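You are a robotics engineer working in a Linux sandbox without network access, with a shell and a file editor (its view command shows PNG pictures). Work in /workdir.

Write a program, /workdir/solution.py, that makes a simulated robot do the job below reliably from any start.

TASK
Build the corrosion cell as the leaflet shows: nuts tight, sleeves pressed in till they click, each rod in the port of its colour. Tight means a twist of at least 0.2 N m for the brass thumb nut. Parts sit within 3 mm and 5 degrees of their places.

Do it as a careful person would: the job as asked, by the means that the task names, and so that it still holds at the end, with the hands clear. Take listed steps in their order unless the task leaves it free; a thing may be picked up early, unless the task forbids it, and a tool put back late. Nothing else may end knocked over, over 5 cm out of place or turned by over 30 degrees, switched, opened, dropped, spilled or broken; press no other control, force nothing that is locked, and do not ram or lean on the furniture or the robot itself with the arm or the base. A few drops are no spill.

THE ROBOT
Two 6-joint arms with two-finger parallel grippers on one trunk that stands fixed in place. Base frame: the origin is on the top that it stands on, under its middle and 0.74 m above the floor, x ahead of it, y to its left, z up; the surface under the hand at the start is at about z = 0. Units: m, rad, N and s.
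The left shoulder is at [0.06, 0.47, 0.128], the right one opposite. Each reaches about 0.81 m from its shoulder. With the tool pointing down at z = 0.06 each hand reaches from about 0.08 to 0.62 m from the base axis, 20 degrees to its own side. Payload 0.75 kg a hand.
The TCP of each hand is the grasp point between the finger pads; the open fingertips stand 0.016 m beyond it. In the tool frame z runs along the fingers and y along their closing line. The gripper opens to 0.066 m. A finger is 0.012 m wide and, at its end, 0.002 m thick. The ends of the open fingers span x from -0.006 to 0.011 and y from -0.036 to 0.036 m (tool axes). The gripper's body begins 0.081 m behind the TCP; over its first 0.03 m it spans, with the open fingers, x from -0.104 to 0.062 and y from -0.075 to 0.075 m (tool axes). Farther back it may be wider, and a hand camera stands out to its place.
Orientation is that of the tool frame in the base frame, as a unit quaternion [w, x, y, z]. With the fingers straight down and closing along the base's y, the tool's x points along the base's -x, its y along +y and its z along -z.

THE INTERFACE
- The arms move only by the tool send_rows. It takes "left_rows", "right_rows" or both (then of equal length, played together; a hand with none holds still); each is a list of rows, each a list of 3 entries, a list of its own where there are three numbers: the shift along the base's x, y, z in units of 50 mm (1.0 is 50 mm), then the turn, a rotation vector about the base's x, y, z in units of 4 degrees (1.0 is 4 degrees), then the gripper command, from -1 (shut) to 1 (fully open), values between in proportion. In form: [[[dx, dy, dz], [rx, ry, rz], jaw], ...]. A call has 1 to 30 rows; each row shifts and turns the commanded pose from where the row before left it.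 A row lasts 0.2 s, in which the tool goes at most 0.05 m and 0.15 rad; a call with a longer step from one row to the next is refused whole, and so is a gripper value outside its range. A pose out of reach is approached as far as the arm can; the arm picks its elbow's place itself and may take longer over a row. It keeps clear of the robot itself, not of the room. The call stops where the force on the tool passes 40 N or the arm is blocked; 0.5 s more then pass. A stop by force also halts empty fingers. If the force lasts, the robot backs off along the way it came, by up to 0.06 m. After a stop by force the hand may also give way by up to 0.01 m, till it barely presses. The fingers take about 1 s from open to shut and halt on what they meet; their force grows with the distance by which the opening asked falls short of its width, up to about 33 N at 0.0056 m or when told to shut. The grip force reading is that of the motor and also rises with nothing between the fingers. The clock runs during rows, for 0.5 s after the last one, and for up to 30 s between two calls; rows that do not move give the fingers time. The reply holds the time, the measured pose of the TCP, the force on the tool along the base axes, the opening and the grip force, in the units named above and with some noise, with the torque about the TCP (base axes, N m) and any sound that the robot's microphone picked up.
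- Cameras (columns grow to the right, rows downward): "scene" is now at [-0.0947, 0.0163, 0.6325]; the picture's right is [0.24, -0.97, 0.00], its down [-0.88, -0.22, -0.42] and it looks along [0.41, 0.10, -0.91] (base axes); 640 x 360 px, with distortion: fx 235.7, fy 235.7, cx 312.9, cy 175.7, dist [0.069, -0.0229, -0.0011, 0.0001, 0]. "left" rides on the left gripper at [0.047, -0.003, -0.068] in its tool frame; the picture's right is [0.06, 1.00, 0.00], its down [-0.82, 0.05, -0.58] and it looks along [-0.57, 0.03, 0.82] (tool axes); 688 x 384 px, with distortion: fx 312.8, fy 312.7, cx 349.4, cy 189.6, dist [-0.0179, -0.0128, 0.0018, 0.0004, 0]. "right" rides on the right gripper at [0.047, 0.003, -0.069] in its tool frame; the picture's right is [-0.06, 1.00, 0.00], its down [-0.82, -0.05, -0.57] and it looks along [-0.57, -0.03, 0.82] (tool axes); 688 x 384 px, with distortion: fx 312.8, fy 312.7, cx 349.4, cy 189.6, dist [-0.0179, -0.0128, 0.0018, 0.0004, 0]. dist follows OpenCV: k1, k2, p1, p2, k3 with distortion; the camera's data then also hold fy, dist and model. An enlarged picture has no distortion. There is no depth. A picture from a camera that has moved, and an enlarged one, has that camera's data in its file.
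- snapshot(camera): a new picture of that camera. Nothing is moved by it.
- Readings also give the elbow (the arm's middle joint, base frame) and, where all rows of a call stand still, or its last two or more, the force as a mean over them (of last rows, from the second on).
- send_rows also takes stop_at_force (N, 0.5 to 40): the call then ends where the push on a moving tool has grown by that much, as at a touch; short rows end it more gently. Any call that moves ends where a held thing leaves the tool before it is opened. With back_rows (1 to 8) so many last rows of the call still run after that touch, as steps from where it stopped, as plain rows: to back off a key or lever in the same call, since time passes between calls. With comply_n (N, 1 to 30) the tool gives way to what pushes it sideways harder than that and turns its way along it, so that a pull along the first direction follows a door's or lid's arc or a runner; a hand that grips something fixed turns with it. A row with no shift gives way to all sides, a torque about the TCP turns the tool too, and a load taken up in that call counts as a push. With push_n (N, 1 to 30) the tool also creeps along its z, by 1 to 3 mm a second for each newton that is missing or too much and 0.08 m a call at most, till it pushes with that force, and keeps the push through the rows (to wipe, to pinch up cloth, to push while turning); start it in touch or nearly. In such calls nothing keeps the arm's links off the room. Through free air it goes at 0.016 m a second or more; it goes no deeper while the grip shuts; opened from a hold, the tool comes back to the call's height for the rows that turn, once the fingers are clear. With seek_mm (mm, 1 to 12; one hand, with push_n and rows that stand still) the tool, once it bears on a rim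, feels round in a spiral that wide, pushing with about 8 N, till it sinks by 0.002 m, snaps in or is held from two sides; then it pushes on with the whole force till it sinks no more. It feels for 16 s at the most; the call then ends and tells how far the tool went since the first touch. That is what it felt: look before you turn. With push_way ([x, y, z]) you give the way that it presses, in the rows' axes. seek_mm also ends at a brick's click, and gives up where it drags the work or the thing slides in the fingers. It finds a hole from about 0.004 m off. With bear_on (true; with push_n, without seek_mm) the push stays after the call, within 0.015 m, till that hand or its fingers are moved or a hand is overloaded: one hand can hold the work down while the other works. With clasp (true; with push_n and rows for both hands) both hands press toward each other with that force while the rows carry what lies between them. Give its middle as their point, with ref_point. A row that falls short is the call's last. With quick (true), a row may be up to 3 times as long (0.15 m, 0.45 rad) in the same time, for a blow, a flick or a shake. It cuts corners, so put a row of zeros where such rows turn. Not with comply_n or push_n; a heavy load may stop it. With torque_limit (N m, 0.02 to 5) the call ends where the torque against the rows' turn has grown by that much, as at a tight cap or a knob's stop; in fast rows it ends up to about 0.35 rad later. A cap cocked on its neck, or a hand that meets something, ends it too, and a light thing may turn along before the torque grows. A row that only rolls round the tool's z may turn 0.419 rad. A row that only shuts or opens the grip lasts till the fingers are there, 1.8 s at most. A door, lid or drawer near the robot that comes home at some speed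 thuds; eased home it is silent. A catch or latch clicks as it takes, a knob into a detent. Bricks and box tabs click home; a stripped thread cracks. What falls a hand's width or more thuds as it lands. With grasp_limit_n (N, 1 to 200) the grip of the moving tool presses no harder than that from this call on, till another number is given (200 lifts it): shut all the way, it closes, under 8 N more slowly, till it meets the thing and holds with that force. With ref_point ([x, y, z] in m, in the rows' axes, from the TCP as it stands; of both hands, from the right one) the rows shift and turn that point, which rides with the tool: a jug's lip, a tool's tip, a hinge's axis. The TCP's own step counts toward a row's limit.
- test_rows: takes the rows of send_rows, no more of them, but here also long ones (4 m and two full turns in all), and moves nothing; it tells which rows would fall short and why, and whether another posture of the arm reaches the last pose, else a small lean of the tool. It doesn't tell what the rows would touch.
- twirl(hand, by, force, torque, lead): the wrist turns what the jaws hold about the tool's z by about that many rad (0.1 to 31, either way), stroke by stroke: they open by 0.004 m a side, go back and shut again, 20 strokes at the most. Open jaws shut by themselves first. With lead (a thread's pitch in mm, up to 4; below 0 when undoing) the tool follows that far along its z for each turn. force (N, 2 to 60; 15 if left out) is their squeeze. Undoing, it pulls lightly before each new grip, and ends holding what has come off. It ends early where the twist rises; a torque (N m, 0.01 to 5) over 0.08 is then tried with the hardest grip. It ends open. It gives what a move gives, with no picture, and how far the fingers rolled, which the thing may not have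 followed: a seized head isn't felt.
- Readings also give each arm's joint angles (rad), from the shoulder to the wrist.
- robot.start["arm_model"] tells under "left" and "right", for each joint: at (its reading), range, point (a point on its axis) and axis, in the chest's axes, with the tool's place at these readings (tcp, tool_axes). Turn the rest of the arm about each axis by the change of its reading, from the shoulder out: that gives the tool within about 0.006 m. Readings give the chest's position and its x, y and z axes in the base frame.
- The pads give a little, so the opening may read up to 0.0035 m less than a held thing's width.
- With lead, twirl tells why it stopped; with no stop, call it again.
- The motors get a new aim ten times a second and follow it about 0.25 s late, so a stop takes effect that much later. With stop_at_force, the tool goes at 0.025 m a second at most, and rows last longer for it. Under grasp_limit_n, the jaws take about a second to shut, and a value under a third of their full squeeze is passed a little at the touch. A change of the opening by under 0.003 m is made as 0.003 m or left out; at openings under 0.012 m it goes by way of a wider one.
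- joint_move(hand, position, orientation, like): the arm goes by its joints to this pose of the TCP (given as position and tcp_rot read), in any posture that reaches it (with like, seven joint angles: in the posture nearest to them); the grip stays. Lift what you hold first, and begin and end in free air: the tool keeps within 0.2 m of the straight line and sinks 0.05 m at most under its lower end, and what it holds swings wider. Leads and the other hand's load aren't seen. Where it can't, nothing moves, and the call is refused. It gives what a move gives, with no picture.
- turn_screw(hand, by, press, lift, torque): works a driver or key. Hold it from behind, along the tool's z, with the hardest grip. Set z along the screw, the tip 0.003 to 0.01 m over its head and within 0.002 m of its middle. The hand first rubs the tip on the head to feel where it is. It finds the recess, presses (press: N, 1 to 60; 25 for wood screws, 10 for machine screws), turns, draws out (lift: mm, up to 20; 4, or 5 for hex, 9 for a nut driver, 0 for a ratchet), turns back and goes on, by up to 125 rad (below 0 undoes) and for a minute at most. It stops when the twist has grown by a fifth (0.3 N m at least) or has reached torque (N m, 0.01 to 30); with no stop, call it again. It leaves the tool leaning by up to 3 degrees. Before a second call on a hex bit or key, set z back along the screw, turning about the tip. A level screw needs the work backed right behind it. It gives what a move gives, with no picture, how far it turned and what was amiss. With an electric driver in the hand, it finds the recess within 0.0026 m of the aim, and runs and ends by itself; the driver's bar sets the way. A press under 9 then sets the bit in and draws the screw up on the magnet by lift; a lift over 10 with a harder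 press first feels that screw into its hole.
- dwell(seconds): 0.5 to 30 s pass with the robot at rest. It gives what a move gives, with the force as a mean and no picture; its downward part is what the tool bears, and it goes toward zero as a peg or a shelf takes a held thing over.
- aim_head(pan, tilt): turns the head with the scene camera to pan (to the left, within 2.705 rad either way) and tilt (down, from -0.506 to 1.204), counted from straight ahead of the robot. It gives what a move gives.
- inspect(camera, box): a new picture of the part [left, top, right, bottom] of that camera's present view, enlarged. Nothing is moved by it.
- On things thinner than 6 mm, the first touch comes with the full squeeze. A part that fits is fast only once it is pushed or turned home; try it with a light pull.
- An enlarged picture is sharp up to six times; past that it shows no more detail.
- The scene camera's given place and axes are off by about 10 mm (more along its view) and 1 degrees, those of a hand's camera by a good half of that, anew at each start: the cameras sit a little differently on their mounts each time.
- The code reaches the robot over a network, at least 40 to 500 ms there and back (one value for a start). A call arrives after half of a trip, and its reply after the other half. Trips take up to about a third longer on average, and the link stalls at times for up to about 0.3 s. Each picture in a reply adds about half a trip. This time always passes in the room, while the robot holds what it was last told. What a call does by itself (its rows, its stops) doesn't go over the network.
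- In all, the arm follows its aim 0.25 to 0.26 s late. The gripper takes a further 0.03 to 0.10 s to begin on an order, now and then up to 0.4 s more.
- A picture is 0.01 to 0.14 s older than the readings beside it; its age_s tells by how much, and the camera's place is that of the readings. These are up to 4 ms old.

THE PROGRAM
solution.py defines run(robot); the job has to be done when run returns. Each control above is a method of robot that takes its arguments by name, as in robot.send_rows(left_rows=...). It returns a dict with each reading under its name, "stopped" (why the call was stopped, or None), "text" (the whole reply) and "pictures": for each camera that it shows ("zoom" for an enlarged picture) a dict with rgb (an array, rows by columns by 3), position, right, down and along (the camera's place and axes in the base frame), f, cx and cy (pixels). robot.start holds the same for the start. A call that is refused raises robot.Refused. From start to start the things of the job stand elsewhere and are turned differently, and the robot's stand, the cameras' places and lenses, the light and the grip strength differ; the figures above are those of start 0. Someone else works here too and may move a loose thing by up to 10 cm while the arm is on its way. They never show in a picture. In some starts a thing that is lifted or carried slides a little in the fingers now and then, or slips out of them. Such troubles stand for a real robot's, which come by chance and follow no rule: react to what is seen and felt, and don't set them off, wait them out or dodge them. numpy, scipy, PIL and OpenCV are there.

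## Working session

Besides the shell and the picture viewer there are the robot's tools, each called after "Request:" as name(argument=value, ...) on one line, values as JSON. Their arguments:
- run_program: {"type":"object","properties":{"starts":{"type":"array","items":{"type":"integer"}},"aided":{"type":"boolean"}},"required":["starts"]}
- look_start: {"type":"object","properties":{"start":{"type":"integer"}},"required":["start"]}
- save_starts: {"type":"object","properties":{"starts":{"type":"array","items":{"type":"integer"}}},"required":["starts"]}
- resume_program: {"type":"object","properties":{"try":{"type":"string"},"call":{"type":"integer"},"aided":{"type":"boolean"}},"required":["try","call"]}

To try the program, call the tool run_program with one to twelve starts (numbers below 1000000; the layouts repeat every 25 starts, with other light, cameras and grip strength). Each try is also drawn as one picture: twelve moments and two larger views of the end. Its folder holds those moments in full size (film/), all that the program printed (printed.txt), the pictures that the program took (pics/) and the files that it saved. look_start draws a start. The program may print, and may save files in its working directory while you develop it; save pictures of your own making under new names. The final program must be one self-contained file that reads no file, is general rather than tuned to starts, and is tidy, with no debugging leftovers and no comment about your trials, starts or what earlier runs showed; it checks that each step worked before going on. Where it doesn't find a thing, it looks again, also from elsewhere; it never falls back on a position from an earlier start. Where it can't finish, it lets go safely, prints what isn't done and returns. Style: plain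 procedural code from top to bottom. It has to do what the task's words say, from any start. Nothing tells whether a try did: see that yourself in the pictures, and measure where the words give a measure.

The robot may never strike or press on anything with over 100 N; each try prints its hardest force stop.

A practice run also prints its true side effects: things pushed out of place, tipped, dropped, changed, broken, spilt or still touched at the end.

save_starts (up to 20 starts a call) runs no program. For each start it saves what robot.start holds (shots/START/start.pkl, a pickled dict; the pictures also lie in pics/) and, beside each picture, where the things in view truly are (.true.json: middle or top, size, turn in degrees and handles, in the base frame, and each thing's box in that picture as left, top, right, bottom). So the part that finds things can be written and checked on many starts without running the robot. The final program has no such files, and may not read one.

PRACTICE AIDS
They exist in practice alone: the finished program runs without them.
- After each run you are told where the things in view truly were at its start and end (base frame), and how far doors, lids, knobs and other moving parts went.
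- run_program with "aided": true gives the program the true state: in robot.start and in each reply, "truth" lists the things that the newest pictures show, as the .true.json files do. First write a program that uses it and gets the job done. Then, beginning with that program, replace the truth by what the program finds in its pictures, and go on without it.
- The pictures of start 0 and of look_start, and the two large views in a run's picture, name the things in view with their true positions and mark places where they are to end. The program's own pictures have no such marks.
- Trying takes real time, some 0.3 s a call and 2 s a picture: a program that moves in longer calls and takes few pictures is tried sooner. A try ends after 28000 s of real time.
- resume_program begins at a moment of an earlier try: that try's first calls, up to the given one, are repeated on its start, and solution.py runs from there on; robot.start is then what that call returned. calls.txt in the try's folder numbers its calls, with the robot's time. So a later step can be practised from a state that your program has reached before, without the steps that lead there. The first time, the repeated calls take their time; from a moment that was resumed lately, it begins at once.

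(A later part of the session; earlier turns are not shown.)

```bash
cd /workdir && ls && wc -l src/* && cat build.sh && cat src/a_geometry.py src/b_parts.py
```

```text
__pycache__
build.sh
my
pics
runs
shots
solution.py
src
start0
  148 src/a_geometry.py
  190 src/b_parts.py
  217 src/c_vision.py
  264 src/d_motion.py
  141 src/e_look.py
  227 src/f_find.py
  252 src/g_handle.py
  131 src/h_survey.py
  234 src/i_steps.py
   81 src/z_main.py
 1885 total
#!/bin/bash
# build.sh dev [extra main]  -> development build;  build.sh final -> final program
cd /workdir
join() { for f in src/[a-z]_*.py; do sed -e :a -e '/^\n*$/{$d;N;ba' -e '}' "$f"; echo; echo; done | sed -e :a -e '/^\n*$/{$d;N;ba' -e '}'; }
if [ "$1" = final ]; then join | grep -vE '^\s*note\(' > solution.py; else shift; (join; echo; cat my/z_hooks.py "$@") > solution.py; fi
python3 -m py_compile solution.py && echo built $(wc -l < solution.py)
"""Builds the corrosion cell: jar, gasket, lid, thumb nuts, port sleeves and rods.

The scene camera finds the parts roughly. Each hand camera is calibrated against
its own fingers and a large part, and then measures every part and every seat by
fitting a model of its edges. Poses are 4 x 4 matrices in the base frame.
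"""
import math

import cv2
import numpy as np
from scipy.optimize import linear_sum_assignment
from scipy.spatial.transform import Rotation

MM = 0.001
DEG = math.pi / 180
UP = np.array([0.0, 0.0, 1.0])


# ---------------------------------------------------------------- poses

def rot_y(a):
    c, s = math.cos(a), math.sin(a)
    return np.array([[c, 0, s], [0, 1, 0], [-s, 0, c]])


def rot_z(a):
    c, s = math.cos(a), math.sin(a)
    return np.array([[c, -s, 0], [s, c, 0], [0, 0, 1]])


def rot_exp(w):
    return cv2.Rodrigues(np.array(w, float))[0]


def rot_log(R):
    return Rotation.from_matrix(R).as_rotvec()


def pose(p=(0, 0, 0), R=None):
    T = np.eye(4)
    T[:3, 3] = p
    if R is not None:
        T[:3, :3] = R
    return T


def inverse(T):
    return pose(-T[:3, :3].T @ T[:3, 3], T[:3, :3].T)


def apply(T, points):
    return np.asarray(points) @ T[:3, :3].T + T[:3, 3]


def shifted(T, d):
    return pose(T[:3, 3] + d, T[:3, :3])


def raised(T, height):
    return shifted(T, height * UP)


def nudged(T, x):
    """T shifted by x[:3] and turned by x[3:] in its own axes."""
    return T @ pose(x[:3], rot_exp(x[3:6]))


def difference(A, B):
    """The nudge that takes pose A to pose B."""
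    D = inverse(A) @ B
    return np.r_[D[:3, 3], rot_log(D[:3, :3])]


def upright(x, y, z=0.0, yaw=0.0):
    return pose((x, y, z), rot_z(yaw))


def yaw_of(T):
    return math.atan2(T[1, 0] - T[0, 1], T[0, 0] + T[1, 1])


def tilt_of(T):
    return math.acos(min(1.0, max(-1.0, T[2, 2])))


def wrap(a):
    return (a + math.pi) % (2 * math.pi) - math.pi


def polar(radius, angle):
    return radius * math.cos(angle), radius * math.sin(angle)


def length(v):
    return float(np.linalg.norm(v))


def apart(A, B):
    """Level distance between two poses."""
    return length(A[:2, 3] - B[:2, 3])


# ---------------------------------------------------------------- the arms

SHOULDER = {"left": np.array([0.06, 0.47, 0.128]), "right": np.array([0.06, -0.47, 0.128])}
UPPER_ARM = np.array([0.05955, 0.0, 0.3])
FOREARM = 0.3
HAND = 0.1997
JOINT_LOW = np.array([-3.05, -1.81, 0.2, -3.05, -1.83, -3.05])
JOINT_HIGH = np.array([3.05, 1.22, 3.1, 3.05, 2.199, 3.05])
CAMERA_MOUNT = {
    side: pose((0.047, -0.0027 * s, -0.0688), rot_z(-3.44 * DEG * s) @ rot_y(-0.6125) @ rot_z(math.pi / 2))
    for side, s in (("left", 1), ("right", -1))}


def forward(side, q):
    R = rot_z(q[0]) @ rot_y(q[1])
    p = SHOULDER[side] + R @ UPPER_ARM
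    R = R @ rot_y(q[2])
    p = p + R[:, 2] * FOREARM
    R = R @ rot_z(q[3]) @ rot_y(q[4]) @ rot_z(q[5])
    return pose(p + R[:, 2] * HAND, R)


def backward(side, T):
    """Joint angles for a tool pose, elbow up; None beyond the arm's length."""
    w = T[:3, 3] - T[:3, 2] * HAND - SHOULDER[side]
    upper, crook = length(UPPER_ARM), math.atan2(UPPER_ARM[0], UPPER_ARM[2])
    c = (w @ w - upper ** 2 - FOREARM ** 2) / (2 * upper * FOREARM)
    if abs(c) > 1:
        return None
    bend = math.acos(c)
    waist = math.atan2(w[1], w[0])
    lean = math.atan2(math.hypot(w[0], w[1]), w[2]) - math.atan2(FOREARM * math.sin(bend), upper + FOREARM * c)
    M = (rot_z(waist) @ rot_y(lean + bend)).T @ T[:3, :3]
    return np.array([waist, lean - crook, bend + crook, math.atan2(M[1, 2], M[0, 2]),
                     math.acos(min(1.0, max(-1.0, M[2, 2]))), math.atan2(M[2, 1], -M[2, 0])])


def tool_axes(heading, pitch=0.0):
    """Fingers down, the camera looking toward heading; with pitch the fingertips lead that way."""
    return rot_z(heading) @ rot_y(math.pi - pitch)


def bearing(side, p):
    return math.atan2(p[1] - SHOULDER[side][1], p[0] - SHOULDER[side][0])


# ---------------------------------------------------------------- the parts
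# Sizes in mm, from the middle of each part's foot.

STUDS = [polar(65, a * DEG) for a in (0, 125, -125)]
PORTS = [("green", (0, 0, 28.2))] + [
    (colour, polar(33, a * DEG) + (10.0,))
    for colour, a in (("red", 72), ("red", 288), ("yellow", 216), ("blue", 144), ("purple", 0))]
JAR_SEAT, GASKET_SEAT, LID_SEAT, NUT_SEAT, ROD_SEAT = 9, 83, 94, 104, 31
SPIGOT = 9
KEYED = ("stand", "lid")
RACK_DEPTH = 36 * MM
RACK_SLOTS = (np.arange(6) - 2.5) * 46 * MM


def part_model(rims, flanks, solids, tubes=None, faint=6.0):
    """Edges to be seen, and tubes (x, y, z0, z1, outer radius, inner radius) to keep clear of."""
    tubes = [s + (-99,) for s in solids] if tubes is None else tubes
    rims, flanks, solids, tubes = ([tuple(v * MM for v in e) for e in es] for es in (rims, flanks, solids, tubes))
    return {"rims": rims, "flanks": flanks, "solids": solids, "tubes": np.array(tubes), "faint": faint,
            "middle": float(np.mean([r[2] for r in rims])), "top": max(t[3] for t in tubes),
            "radius": max(math.hypot(t[0], t[1]) + t[4] for t in tubes)}


def rod_kind(colour):
    return "long rod" if colour == "green" else "rod"


def rod_model(shaft):
    return part_model([(0, 0, shaft + 23.8, 7.9), (0, 0, shaft + 0.2, 7.9), (0, 0, 3.6, 3.95)],
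                      [(0, 0, shaft + 1, shaft + 23, 8), (0, 0, 5, shaft - 2, 4)],
                      [(0, 0, 3, shaft, 3.9), (0, 0, shaft, shaft + 24, 7.9), (0, 0, shaft + 24, shaft + 34, 2.5)])


MODELS = {
    "stand": part_model([(0, 0, 15.4, 77.4), (0, 0, 15.4, 52)] + [(x, y, 120, 3) for x, y in STUDS],
                        [(x, y, 22, 116, 3.95) for x, y in STUDS],
                        [(0, 0, 0, 15.4, 77.4)] + [(x, y, 0, 119, 3.95) for x, y in STUDS], faint=5.0),
    "jar": part_model([(0, 0, 81.5, 50), (0, 0, 81.5, 47.1), (0, 0, 0.3, 50), (0, 0, 3, 47.1)],
                      [(0, 0, 5, 78, 50)], [], [(0, 0, 0, 82, 50, 47), (0, 0, 0, 3, 50, -99)], faint=2.5),
    "gasket": part_model([(0, 0, 10.9, 55.8), (0, 0, 10.9, 43.8)], [], [], [(0, 0, 0, 11, 56, 44)]),
    "lid": part_model([(0, 0, 10, 78.1), (0, 0, 28.2, 13.7)] + [(x, y, 10, 13.83) for _, (x, y, _) in PORTS[1:]]
                      + [(x, y, 9.5, 4.5) for x, y in STUDS], [],
                      [(0, 0, 0, 9.5, 78), (0, 0, 0, 28.2, 13.9)]),
    "nut": part_model([(0, 0, 16, 13.0), (0, 0, 15.2, 4.3), (0, 0, 4.5, 13.5)], [(0, 0, 5.5, 14.5, 13.5)],
                      [(0, 0, 4.5, 15, 13.0), (0, 0, 0, 4.5, 8)], [(0, 0, 0, 16, 13.8, -99)]),
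    "sleeve": part_model([(0, 0, 22.4, 10.45), (0, 0, 22.1, 4.3), (0, 0, 9.3, 10.45), (0, 0, 0.5, 6.7)],
                         [(0, 0, 10, 21.5, 10.5), (0, 0, 3, 8, 7)], [(0, 0, 9, 22.4, 10.35), (0, 0, 1.5, 9, 6.9)]),
    "rod": rod_model(89),
    "long rod": rod_model(107),
}

# How each part is handled: the height of the pinch on the part, how far the fingertips reach past it,
# its distance from the part's axis, the width there, the opening before, and how far the part is lifted;
# then the heights over its seat at which it arrives, at which it enters and at which it comes to rest.
HANDLING = {
    kind: dict(zip(("height", "depth", "aside", "width", "opening", "lift", "rise", "entry", "rest"), np.array(mm) * MM))
    for kind, mm in {
        "jar": (70, 10, 48.5, 3, 24, 40, 128, 6.4, 0), "gasket": (6.5, 4, 50, 12, 26, 40, 54, 8, 0),
        "lid": (20.5, 6, 0, 28, 44, 40, 50, 26, 0), "nut": (11, 6, 0, 27, 42, 40, 52, 16, 7.5),
        "sleeve": (17, 5, 0, 21, 35, 40, 52, 9, 1), "rod": (103, 8, 0, 16, 28, 55, 101, 87, 0),
        "long rod": (121, 8, 0, 16, 28, 55, 119, 105, 0)}.items()}


def new_things():
    """Everything on the bench. A thing's pose is None till it is found, its seat till it is part of the cell."""
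    kinds = ["leaflet", "rack", "stand", "jar", "gasket", "lid"] + ["nut"] * len(STUDS) + ["sleeve"] * len(PORTS)
    things = [{"kind": kind, "name": kind} for kind in kinds]
    things += [{"kind": rod_kind(colour), "name": colour + " rod", "colour": colour} for colour, _ in PORTS]
    return [dict(thing, pose=None, doubt=0.035, seat=np.eye(4) if thing["kind"] == "stand" else None, fast=False)
            for thing in things]


def loose(things, kind):
    """The things of a kind that are not yet part of the cell."""
    return [thing for thing in things if kind in thing["kind"] and thing["seat"] is None]


def the(things, kind):
    return next(thing for thing in things if thing["kind"] == kind)


def cell_mark(things):
    """The part by which the cell is best seen."""
    return the(things, "stand" if loose(things, "lid") else "lid")


def set_pose(things, part, T):
    """Gives a part a new pose, or None; the parts of the cell move as one."""
    part["pose"] = T
    if part["seat"] is not None:
        for thing in things:
            if thing["seat"] is not None:
                thing["pose"] = None if T is None else T @ inverse(part["seat"]) @ thing["seat"]


# ---------------------------------------------------------------- keeping clear

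FULL_OPENING = 66 * MM
TIP = np.array([2.5, 0.0, 16.0]) * MM
FINGER_EDGES = np.array([[(7.5, 1.73, 16), (14.91, 17.79, -20)], [(7.5, -0.08, 16), (-2.5, -0.08, 16)],
                         [(-2.5, -0.08, 16), (-18.71, 4.6, -30)]]) * MM
ROBOT_FEET = [(0, 0, 0, 0.03, 0.055, -1), (0, 0, 0, 0.13, 0.045, -1)] + [
    (x, y, 0, top, radius, -1) for x, y, _ in SHOULDER.values() for top, radius in ((0.02, 0.112), (0.16, 0.062))]
MAST = (pose((-0.08, 0, 0.36), rot_y(-0.31)), (0.035, 0.035, 0.3))


def finger_section(h):
    """Least and most x and y of a shut finger, h mm behind its tip."""
    return -2.5 - 0.352 * h, 7.5 + 0.21 * h + 0.4 * max(0, h - 48), 0.1 * h, min(1.7 + 0.446 * h, 14 + 0.13 * h)


def lattice(x0, x1, y0, y1, z0, z1, step):
    axes = [np.linspace(a, b, int(math.ceil((b - a) / step)) + 1) for a, b in ((x0, x1), (y0, y1), (z0, z1))]
    return np.stack(np.meshgrid(*axes), -1).reshape(-1, 3)


def padded(points, margin):
    return np.c_[points, np.full(len(points), margin)] * MM


FINGER_POINTS = np.vstack([padded(lattice(*finger_section(h), 16 - h, 16 - h, 5 + 0.1 * h), 0.06 * h)
                           for h in (0, 5, 11, 18, 26, 35, 45, 55, 66, 78)])
BODY_POINTS = np.vstack([
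    padded(lattice(-18, 18, -68, 68, -84, -71, 13), 11), padded(lattice(-20, 10, -12, 12, -190, -100, 30), 24),
    padded(lattice(34, 54, 0, 0, -79, -79, 10), 18), padded(lattice(-92, -48, -12, 12, -122, -106, 24), 21)])


def hand_points(opening):
    """Balls (x, y, z, radius) that cover the gripper, in the tool's frame."""
    finger = FINGER_POINTS + (0, opening / 2, 0, 0)
    return np.vstack([finger, finger * (1, -1, 1, 1), BODY_POINTS])


def load_points(kind, grip):
    """Balls that cover a part held at this pose in the tool's frame."""
    points = []
    for x, y, z0, z1, radius, _ in MODELS[kind]["tubes"]:
        a = np.linspace(0, 2 * math.pi, 24 if radius > 0.02 else 6, endpoint=False)
        for z in np.linspace(z0, z1, 2 + int((z1 - z0) / 0.015)):
            points.append(np.c_[x + radius * np.cos(a), y + radius * np.sin(a), np.full(len(a), z)])
    points = apply(grip, np.vstack(points))
    return np.c_[points, np.full(len(points), 0.005)]


def obstacles(things, without=()):
    """Upright tubes and boxes (pose, half sizes) for the robot's own stand and the things on the bench."""
    tubes, boxes = list(ROBOT_FEET), [MAST]
    for thing in things:
        T, pad = thing["pose"], thing["doubt"]
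        if any(thing is other for other in without) or T is None:
            continue
        if thing["kind"] == "leaflet":
            boxes.append((T @ pose((0.088, 0, 0.125), rot_y(0.548)), np.add((0.012, 0.22, 0.158), pad)))
            boxes.append((T @ pose((0.14, 0, 0.04)), np.add((0.08, 0.21, 0.05), pad)))
        elif thing["kind"] == "rack":
            boxes.append((T @ pose((0, 0, 0.02)), (0.021 + pad, 0.139 + pad, 0.023)))
        else:
            for x, y, z0, z1, outer, inner in MODELS[thing["kind"]]["tubes"]:
                low, high = apply(T, [(x, y, z0), (x, y, z1)])
                if tilt_of(T) < 0.3:
                    tubes.append((*(low[:2] + high[:2]) / 2, low[2], high[2] + pad / 3, outer + pad, inner - pad))
                else:
                    boxes.append((pose((low + high) / 2, T[:3, :3]), (outer, outer, (z1 - z0) / 2)))
    return np.array(tubes), boxes


def distances(points, around):
    """Distance from each point to the nearest obstacle, the bench's top included."""
    tubes, boxes = around
    r = np.hypot(points[:, :1] - tubes[:, 0], points[:, 1:2] - tubes[:, 1])
    a = np.maximum(r - tubes[:, 4], tubes[:, 5] - r)
    b = np.maximum(points[:, 2:3] - tubes[:, 3], tubes[:, 2] - points[:, 2:3])
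    nearest = np.where((a > 0) & (b > 0), np.hypot(a, b), np.maximum(a, b)).min(1)
    for T, half in boxes:
        e = abs((points - T[:3, 3]) @ T[:3, :3]) - half
        nearest = np.minimum(nearest, np.linalg.norm(np.maximum(e, 0), axis=1) + np.minimum(e.max(1), 0))
    return nearest


def clearance(side, q, T, balls, around):
    """The least gap between the obstacles and the forearm at q or the balls of the hand at T."""
    R = rot_z(q[0]) @ rot_y(q[1])
    elbow = SHOULDER[side] + R @ UPPER_ARM
    forearm = elbow + np.outer((0, 0.1, 0.15, 0.2, 0.25, 0.3), (R @ rot_y(q[2]))[:, 2])
    points = np.vstack([apply(T, balls[:, :3]), forearm])
    radii = np.r_[balls[:, 3], np.full(len(forearm), 0.042)]
    over_bench = (points[:, 2] - radii + np.where(radii < 0.003, 0.006, 0)).min()
    return min(over_bench, (distances(points, around) - radii).min())
```

```bash
cd /workdir && cat src/d_motion.py src/e_look.py
```

```text
# ---------------------------------------------------------------- moving

ENCODER_STEP = 2 * math.pi / 4096
DITHER = (1.6, -1.4, 1.2, -1.0, 0.8, -0.5, 0.0)
SHOULDER_JOINT = np.eye(6)[1]
SMALL_PARTS = 0.018         # a route keeps above this height, for parts that have not been seen


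class Trouble(Exception):
    """A step did not work out as planned."""


def new_arm(robot, side, things):
    arm = {"robot": robot, "side": side, "things": things, "opening": FULL_OPENING, "load": None, "grip": None,
           "base": np.eye(4), "offsets": np.zeros(6), "mount": CAMERA_MOUNT[side], "fingers": CAMERA_MOUNT[side],
           "sightings": [], "bias": np.zeros(6), "heard": "", "parked": False}
    take_reply(arm, robot.start)
    lose_command(arm)
    return arm


def take_reply(arm, reply):
    side = arm["side"]
    q = np.array(reply[side + "_joint angles"])[[0, 1, 3, 4, 5, 6]]
    arm["q"] = np.round(q / ENCODER_STEP) * ENCODER_STEP * ((-1, 1, 1, -1, 1, -1) if side == "left" else 1)
    arm["width"] = reply[side + "_gripper_width"]
    arm["force"] = np.array(reply[side + "_ft_force"])
    arm["heard"] += " ".join(line for line in reply["text"].splitlines() if "heard" in line)
    arm["reply"] = reply
    return reply


def hand_at(arm, q=None):
    """Where the hand truly is at these joint readings (the latest, if none are given)."""
    return arm["base"] @ forward(arm["side"], (arm["q"] if q is None else q) + arm["offsets"])


def camera_at(arm, q=None):
    return hand_at(arm, q) @ arm["mount"]


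def joints_for(arm, T):
    """The joint readings that put the hand at T; None if the arm cannot take them."""
    q = backward(arm["side"], inverse(arm["base"]) @ T)
    if q is None or (q < JOINT_LOW + 0.03).any() or (q > JOINT_HIGH - 0.03).any() or q[4] < 0.25 or abs(q[3]) > 2:
        return None
    return q - arm["offsets"]


def need_joints(arm, T):
    q = joints_for(arm, T)
    if q is None:
        raise Trouble("a pose is out of the %s arm's reach" % arm["side"])
    return q


def strain(q):
    """How awkward a posture is: nearly stretched, twisted or close to a joint's end."""
    return (6 * max(0, 0.8 - q[2]) ** 2 + 25 * max(0, 0.56 - q[2]) + 0.3 * q[3] ** 2 + 0.02 * q[5] ** 2
            + 8 * max(0, abs(q[5]) - 2.8) + 8 * max(0, q[4] - 2.05) + 3 * max(0, 0.6 - q[4])
            + 4 * max(0, q[2] - 2.75) + 4 * max(0, -1.3 - q[1]))


def leverage(q):
    """The lever, in m, with which the arm's weight bears on its shoulder."""
    return (rot_y(q[1]) @ UPPER_ARM)[0] + 0.62 * FOREARM * math.sin(q[1] + q[2])


def friction(q):
    """How far each joint trails its command, in rad."""
    return np.array([2.5, 3.3 + 35 * abs(leverage(q)), 8, 3.3, 4.5, 2]) * 0.001


def command_for(arm, q):
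    """The pose to command so that the sagging joints come to rest at q."""
    return forward(arm["side"], q - arm["bias"] - np.array([0, 68 * leverage(q) - 2, 6, 0, 2.5, 0]) * 0.001)


def lose_command(arm):
    """After a stop the robot commands about the pose that it stood in."""
    arm["aim"], arm["command"], arm["sure"] = arm["q"].copy(), forward(arm["side"], arm["q"]), False


def regain_command(arm):
    """Sets the commanded pose outright, in free air."""
    side, arm["bias"] = arm["side"], np.zeros(6)
    T = command_for(arm, arm["aim"])
    x, y, z, w = Rotation.from_matrix(T[:3, :3]).as_quat().tolist()
    try:
        reply = arm["robot"].joint_move(hand=side, position=T[:3, 3].tolist(), orientation=[w, x, y, z],
                                        like=list(arm["reply"][side + "_joint angles"]))
        arm["sure"] = not take_reply(arm, reply)["stopped"]
    except arm["robot"].Refused:
        pass
    arm["command"] = T


def rows_between(poses, opening):
    """Rows that lead through these poses."""
    rows, jaw = [], float(np.clip(2 * opening / FULL_OPENING - 1, -1, 1))
    for A, B in zip(poses, poses[1:]):
        shift, turn = B[:3, 3] - A[:3, 3], rot_log(B[:3, :3] @ A[:3, :3].T)
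        rolls = length(shift) < 1e-9 and length(np.cross(turn, A[:3, 2])) < 1e-9
        n = max(1, math.ceil(max(length(shift) / 0.048, length(turn) / (0.41 if rolls else 0.145))))
        rows += [[np.round(shift / n / 0.05, 7).tolist(), np.round(turn / n / (4 * DEG), 7).tolist(), jaw]] * n
    return rows


def play(arm, path, **options):
    """Runs the joints through a path, a row for each step. Returns why it stopped, or None."""
    commands = [arm["command"]] + [command_for(arm, q) for q in path]
    rows, arm["parked"] = rows_between(commands, arm["opening"]), False
    for i in range(0, len(rows), 30):
        reply = take_reply(arm, arm["robot"].send_rows(**{arm["side"] + "_rows": rows[i:i + 30]}, **options))
        if reply["stopped"] or "push_n" in options or "out of reach" in reply["text"]:
            lose_command(arm)
            return reply["stopped"]
    arm["aim"], arm["command"] = np.array(path[-1]), commands[-1]
    return None


def play_freely(arm, path):
    stopped = play(arm, path)
    if stopped:
        raise Trouble("the %s arm was stopped on its way: %s" % (arm["side"], stopped))


def set_opening(arm, opening, **options):
    arm["opening"] = opening
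    return play(arm, [arm["aim"]], **options)


def shut(arm, force=200):
    set_opening(arm, 0.0, grasp_limit_n=force)


def roll(arm, to, step=0.4, **options):
    """Turns the last joint alone."""
    start = arm["aim"][5]
    angles = np.linspace(start, to, 1 + math.ceil(abs(to - start) / step + 1e-6))
    return play(arm, [np.r_[arm["aim"][:5], a] for a in angles], **options)


def learn_sag(arm, gain):
    """Takes over a share of the gap between the joints' readings and what the command should give."""
    gap = gain * (arm["q"] - arm["aim"])
    arm["aim"], arm["bias"] = arm["aim"] + gap, arm["bias"] + gap


def against_friction(start, path):
    """The path with each joint led by its friction while it moves, and centred again at the end."""
    steps = np.diff(np.vstack([start] + list(path)), axis=0)
    lead = friction(path[-1]) * np.tanh(steps * len(path) / 0.002)
    return list(np.array(path) + lead) + [path[-1] + lead[-1], path[-1]]


def straight_path(arm, A, B, step):
    shift, turn = B[:3, 3] - A[:3, 3], rot_log(B[:3, :3] @ A[:3, :3].T)
    n = max(1, math.ceil(max(length(shift) / step, length(turn) / (step * 5))))
    return [need_joints(arm, pose(A[:3, 3] + shift * t, rot_exp(turn * t) @ A[:3, :3]))
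            for t in np.arange(1, n + 1) / n]


def glide(arm, T, step=0.012):
    """Moves the hand straight to T."""
    play_freely(arm, against_friction(arm["aim"], straight_path(arm, hand_at(arm, arm["aim"]), T, step)))


def lift(arm, height):
    """Raises the hand from where it stands: straight while the arm reaches, and the rest at the shoulder."""
    T = hand_at(arm)
    straight = next(h for h in np.linspace(height, 0, 9) if h == 0 or joints_for(arm, raised(T, h)) is not None)
    if straight > 0:
        glide(arm, raised(T, straight), 0.01)
    if straight < height:
        play_freely(arm, [arm["aim"] - SHOULDER_JOINT * (height - straight) * t for t in (0.7, 1.4, 2.1)])


def settle(arm, T, level=1.0 * MM, height=1.5 * MM, tries=4):
    """Corrects the hand till it reads as being at T."""
    for attempt in range(tries):
        error = hand_at(arm)[:3, 3] - T[:3, 3]
        if length(error[:2]) < level and abs(error[2]) < height:
            return
        learn_sag(arm, 0.9 if attempt == 0 else 0.6)
        glide(arm, T)


def balls_of(arm):
    balls = hand_points(max(arm["opening"], arm["width"]))
    return balls if arm["load"] is None else np.vstack([balls, load_points(arm["load"]["kind"], arm["grip"])])


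def route(arm, goal):
    """Joint waypoints to the goal that keep clear of everything, by way of raised poses where needed."""
    side, start, balls = arm["side"], arm["aim"], balls_of(arm)
    tubes, boxes = obstacles(arm["things"], [arm["load"]])
    around = np.vstack([tubes, (0, 0, -1, SMALL_PARTS, 9, -1)]), boxes
    gap = lambda q: clearance(side, q, hand_at(arm, q), balls, around)
    ends = [(hand_at(arm, q)[:3, 3], min(gap(q), 0.015) - 0.002) for q in (start, goal)]

    def is_clear(a, b):
        n = 2 + int(length((b - a) * (0.6, 0.6, 0.45, 0.2, 0.22, 0.11)) / 0.012)
        for t in sorted(np.arange(1, n + 1) / n, key=lambda t: (t * 7.3) % 1):
            q = a + (b - a) * t
            p = hand_at(arm, q)[:3, 3]
            if gap(q) < min([0.022] + [g + 0.15 * max(0, length(p - e) - 0.02) for e, g in ends]):
                return False
        return True

    def lifts(q):
        """Postures above q: straight up while the arm reaches, then drawn back at the shoulder."""
        chains, T = [[q]], hand_at(arm, q)
        for height in (0.04, 0.08, 0.13, 0.19, 0.26):
            up = joints_for(arm, raised(T, height))
            last = chains[-1][-1]
            if up is None or up[2] < 0.45 or abs(up - last).max() > 0.8:
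                up = last + (0, -0.12, 0, 0, min(0.1, max(0, 2.12 - last[4])), 0)
            chains.append(chains[-1] + [up])
        return chains

    ups, downs, known = lifts(start), lifts(goal), {}
    for i, j in sorted(np.ndindex(6, 6), key=lambda ij: (sum(ij), abs(ij[0] - ij[1]))):
        way = ups[i] + downs[j][::-1]
        legs = [("across", i, j)] + [("up", k) for k in range(i)] + [("down", k) for k in range(j)]
        pairs = [(ups[i][-1], downs[j][-1])] + list(zip(ups[i], ups[i][1:])) + list(zip(downs[j], downs[j][1:]))
        if all(known[leg] if leg in known else known.setdefault(leg, is_clear(*pair)) for leg, pair in zip(legs, pairs)):
            return way
    raise Trouble("the %s arm finds no clear way" % side)


def travel_joints(arm, goal):
    """Goes to a posture by a clear route, easing in and out."""
    way = np.array(route(arm, goal))
    marks = [0.0]
    for a, b in zip(way, way[1:]):
        A, B = forward(arm["side"], a), forward(arm["side"], b)
        marks.append(marks[-1] + max(1e-6, length(B[:3, 3] - A[:3, 3]) / 0.04, abs(b - a).max() / 0.14))
    n = math.ceil(marks[-1] * (1.0 if arm["load"] is None else 1.3)) + 3
    pace = np.minimum(1.0, np.minimum(np.arange(1, n + 1), np.arange(n, 0, -1)) / 3)
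    at = np.cumsum(pace) / pace.sum() * marks[-1]
    path = np.stack([np.interp(at, marks, way[:, j]) for j in range(6)], 1)
    shake = [goal + (friction(goal) + 0.0015) * a for a in DITHER[2:]]
    if arm["sure"]:
        play_freely(arm, list(path[:-1]) + shake)
    else:
        play_freely(arm, path)
        regain_command(arm)
        play_freely(arm, shake)
    learn_sag(arm, 0.8)


def travel(arm, T):
    park(arm["other"])
    travel_joints(arm, need_joints(arm, T))


def park(arm):
    """Lifts the arm out of the other's way and of the scene camera's view."""
    if not arm["parked"]:
        travel_joints(arm, np.array([0.55 if arm["side"] == "left" else -0.55, -0.35, 1.5, 0.0, 1.75, 0.0]))
        arm["parked"] = True


# ---------------------------------------------------------------- the hand cameras

UPRIGHT = 0.004                 # how far, in rad, a standing part may seem to lean to a calibrated camera
LOOK = np.array([-0.31, 0.0, 0.951])    # the line of sight, in the tool's axes, that stays clear of the fingers


def finger_mask(view, hand, opening):
    mask = np.zeros(view["size"][::-1], np.uint8)
    for s in (1, -1):
        corners = [(x * MM, s * (y * MM + opening / 2), (16 - h) * MM) for h in (0, 20, 40, 58)
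                   for x in finger_section(h)[:2] for y in finger_section(h)[2:]]
        pixels = np.clip(project(view, apply(hand, corners)), -4000, 4000)
        cv2.fillConvexPoly(mask, cv2.convexHull(pixels.astype(np.int32)), 1)
    return cv2.dilate(mask, np.ones((3, 3), np.uint8), iterations=2 + int(view["f"][0] / 300))


def zoom_box(view, points, least):
    """The box of a camera's whole picture that holds these points, at least `least` pixels wide."""
    pixels = np.clip(project(view, points), 0, view["size"])
    shape = view["size"] / view["size"][0]
    span = min(view["size"][0], max(least, *((np.ptp(pixels, axis=0) + 16) / shape))) * shape
    corner = np.clip((pixels.min(0) + pixels.max(0) - span) / 2, 0, view["size"] - span)
    return [int(v) for v in (*corner, *(corner + span))]


def look(arm, points=None):
    """A calibrated view from the hand's camera, enlarged on these points if some are given."""
    side, robot = arm["side"], arm["robot"]
    box = None
    if points is not None:
        box = zoom_box(make_view(robot.start["pictures"][side], camera_at(arm)), points, 120)
    if box is None or box[2] - box[0] > 600:
        picture = robot.snapshot(camera=side)["pictures"][side]
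    else:
        picture = robot.inspect(camera=side, box=box)["pictures"]["zoom"]
    q = backward(side, given_pose(picture) @ inverse(CAMERA_MOUNT[side]))
    if q is not None and abs(q - arm["q"]).max() < 0.03:
        arm["q"] = q
    view = make_view(picture, camera_at(arm))
    view["q"] = arm["q"]
    view["hidden"] = finger_mask(view, hand_at(arm), arm["width"])
    return view


def extent(kind, T, margin=0.0):
    """The corners of a box round a part."""
    r, top = MODELS[kind]["radius"] + margin, MODELS[kind]["top"]
    return apply(T, [polar(r, a) + (z,) for a in np.arange(8) * math.pi / 4 for z in (0, top)])


def finger_edges(opening):
    t = np.linspace(0.08, 0.95, 16)[:, None]
    lines = [(edge + (0, opening / 2, 0)) * (1, s, 1) for s in (1, -1) for edge in FINGER_EDGES]
    return (np.vstack([a + (b - a) * t for a, b in lines]),
            np.vstack([np.tile((b - a) / length(b - a), (len(t), 1)) for a, b in lines]))


def calibrate_fingers(arm):
    """Finds the fingers in the hand's own camera, which sits differently on its mount each time."""
    side, views = arm["side"], []
    for opening in (0.02, FULL_OPENING):
        set_opening(arm, opening)
        picture = arm["robot"].inspect(camera=side, box=[170, 90, 530, 290])["pictures"]["zoom"]
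        views.append(dict(make_view(picture, CAMERA_MOUNT[side]), edges=finger_edges(arm["width"])))
    guesses = [pose(CAMERA_MOUNT[side][:3, :3] @ (u, v, 0)) for u in (0, -0.007, 0.007) for v in (0, -0.007, 0.007)]
    T, share, _ = max((fit_edges(views, lambda T, view: view["edges"], guess, [0.007] * 3 + [0.012] * 3, 0.006, 12)
                       for guess in guesses), key=lambda fit: fit[1])
    if share < 0.6:
        return False
    arm["mount"] = arm["fingers"] = inverse(T) @ CAMERA_MOUNT[side]
    return True


def robust_fit(misfit, x, priors):
    """Gauss-Newton steps on residuals in units of their spread; large ones, but for the priors, count less."""
    for _ in range(3):
        r = misfit(x)
        J = np.stack([(misfit(x + 1e-5 * e) - r) / 1e-5 for e in np.eye(len(x))], 1)
        w = np.ones(len(r))
        for _ in range(5):
            step = np.linalg.lstsq(J * w[:, None], -r * w, rcond=None)[0]
            w[priors:] = (1 + ((r + J @ step)[priors:] / 2.5) ** 2) ** -0.5
        x = x + step
    return x


def calibrate_arm(arm):
    """Fits the joints' offsets and the camera's mount to all sightings of large parts so far."""
    side, sightings = arm["side"], arm["sightings"]
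    marks = {s["mark"]: inverse(arm["base"]) @ camera_at(arm, s["q"]) @ s["seen"] for s in sightings}
    spread = np.array([0.001, 0.006, 0.008, 0.04, 0.04, 0.04, 0.002, 0.001, 0.003, 0.005, 0.008, 0.005])

    def unpack(x):
        places = {mark: upright(T[0, 3] + d[0], T[1, 3] + d[1], 0, yaw_of(T) + d[2])
                  for (mark, T), d in zip(marks.items(), x[12:].reshape(-1, 3))}
        return x[:6], nudged(np.eye(4), x[6:12]) @ arm["fingers"], places

    def misfit(x):
        offsets, mount, places = unpack(x)
        return np.concatenate([x[:12] / spread] + [
            s["weight"] @ difference(s["seen"], inverse(forward(side, s["q"] + offsets) @ mount)
                                     @ raised(places[s["mark"]], s["z"])) for s in sightings])

    x = np.r_[arm["offsets"], difference(np.eye(4), arm["mount"] @ inverse(arm["fingers"])), np.zeros(3 * len(marks))]
    arm["offsets"], arm["mount"], places = unpack(robust_fit(misfit, x, 12))
    return {mark: arm["base"] @ T for mark, T in places.items()}


def add_sighting(arm, view, T, covariance, mark, z=0.0):
    floor = np.diag([0.2 * MM] * 3 + [0.001] * 3) ** 2
    arm["sightings"].append({"q": view["q"], "seen": inverse(view["camera"]) @ T, "mark": mark, "z": z,
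                             "weight": np.linalg.inv(np.linalg.cholesky(covariance + floor))})
    return calibrate_arm(arm)[mark]


def viewpoint(arm, target, distance, heading=0.0, pitch=0.0, margin=0.02):
    """A clear pose that has the camera look at a point, with about this heading (from the arm's own) and pitch."""
    side, balls, around = arm["side"], balls_of(arm), obstacles(arm["things"], [arm["load"]])
    wishes = [(abs(turn) + 2.5 * abs(lean) + 12 * far, turn, lean, far)
              for turn in np.arange(-9, 9) * 20 * DEG for lean in np.arange(-3, 5) * 10 * DEG for far in (0, 0.04, 0.09)]
    best = None
    for cost, turn, lean, far in sorted(wishes):
        if best is not None and cost >= best[0]:
            break
        R = tool_axes(bearing(side, target) + heading + turn, pitch + lean)
        T = pose(target - R @ (LOOK * (distance + far) + CAMERA_MOUNT[side][:3, 3]), R)
        q = joints_for(arm, T)
        if q is not None and (best is None or cost + strain(q) < best[0]):
            if clearance(side, q, T, balls, around) > margin:
                best = (cost + strain(q), T)
    if best is None:
        raise Trouble("the %s arm finds no place to look from" % side)
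    return best[1]


def screens(things, part):
    """The things near a part that may hide some of it."""
    return [(MODELS[t["kind"]]["solids"], t["pose"]) for t in things
            if t is not part and t["kind"] in MODELS and t["pose"] is not None and apart(t["pose"], part["pose"]) < 0.2]
```

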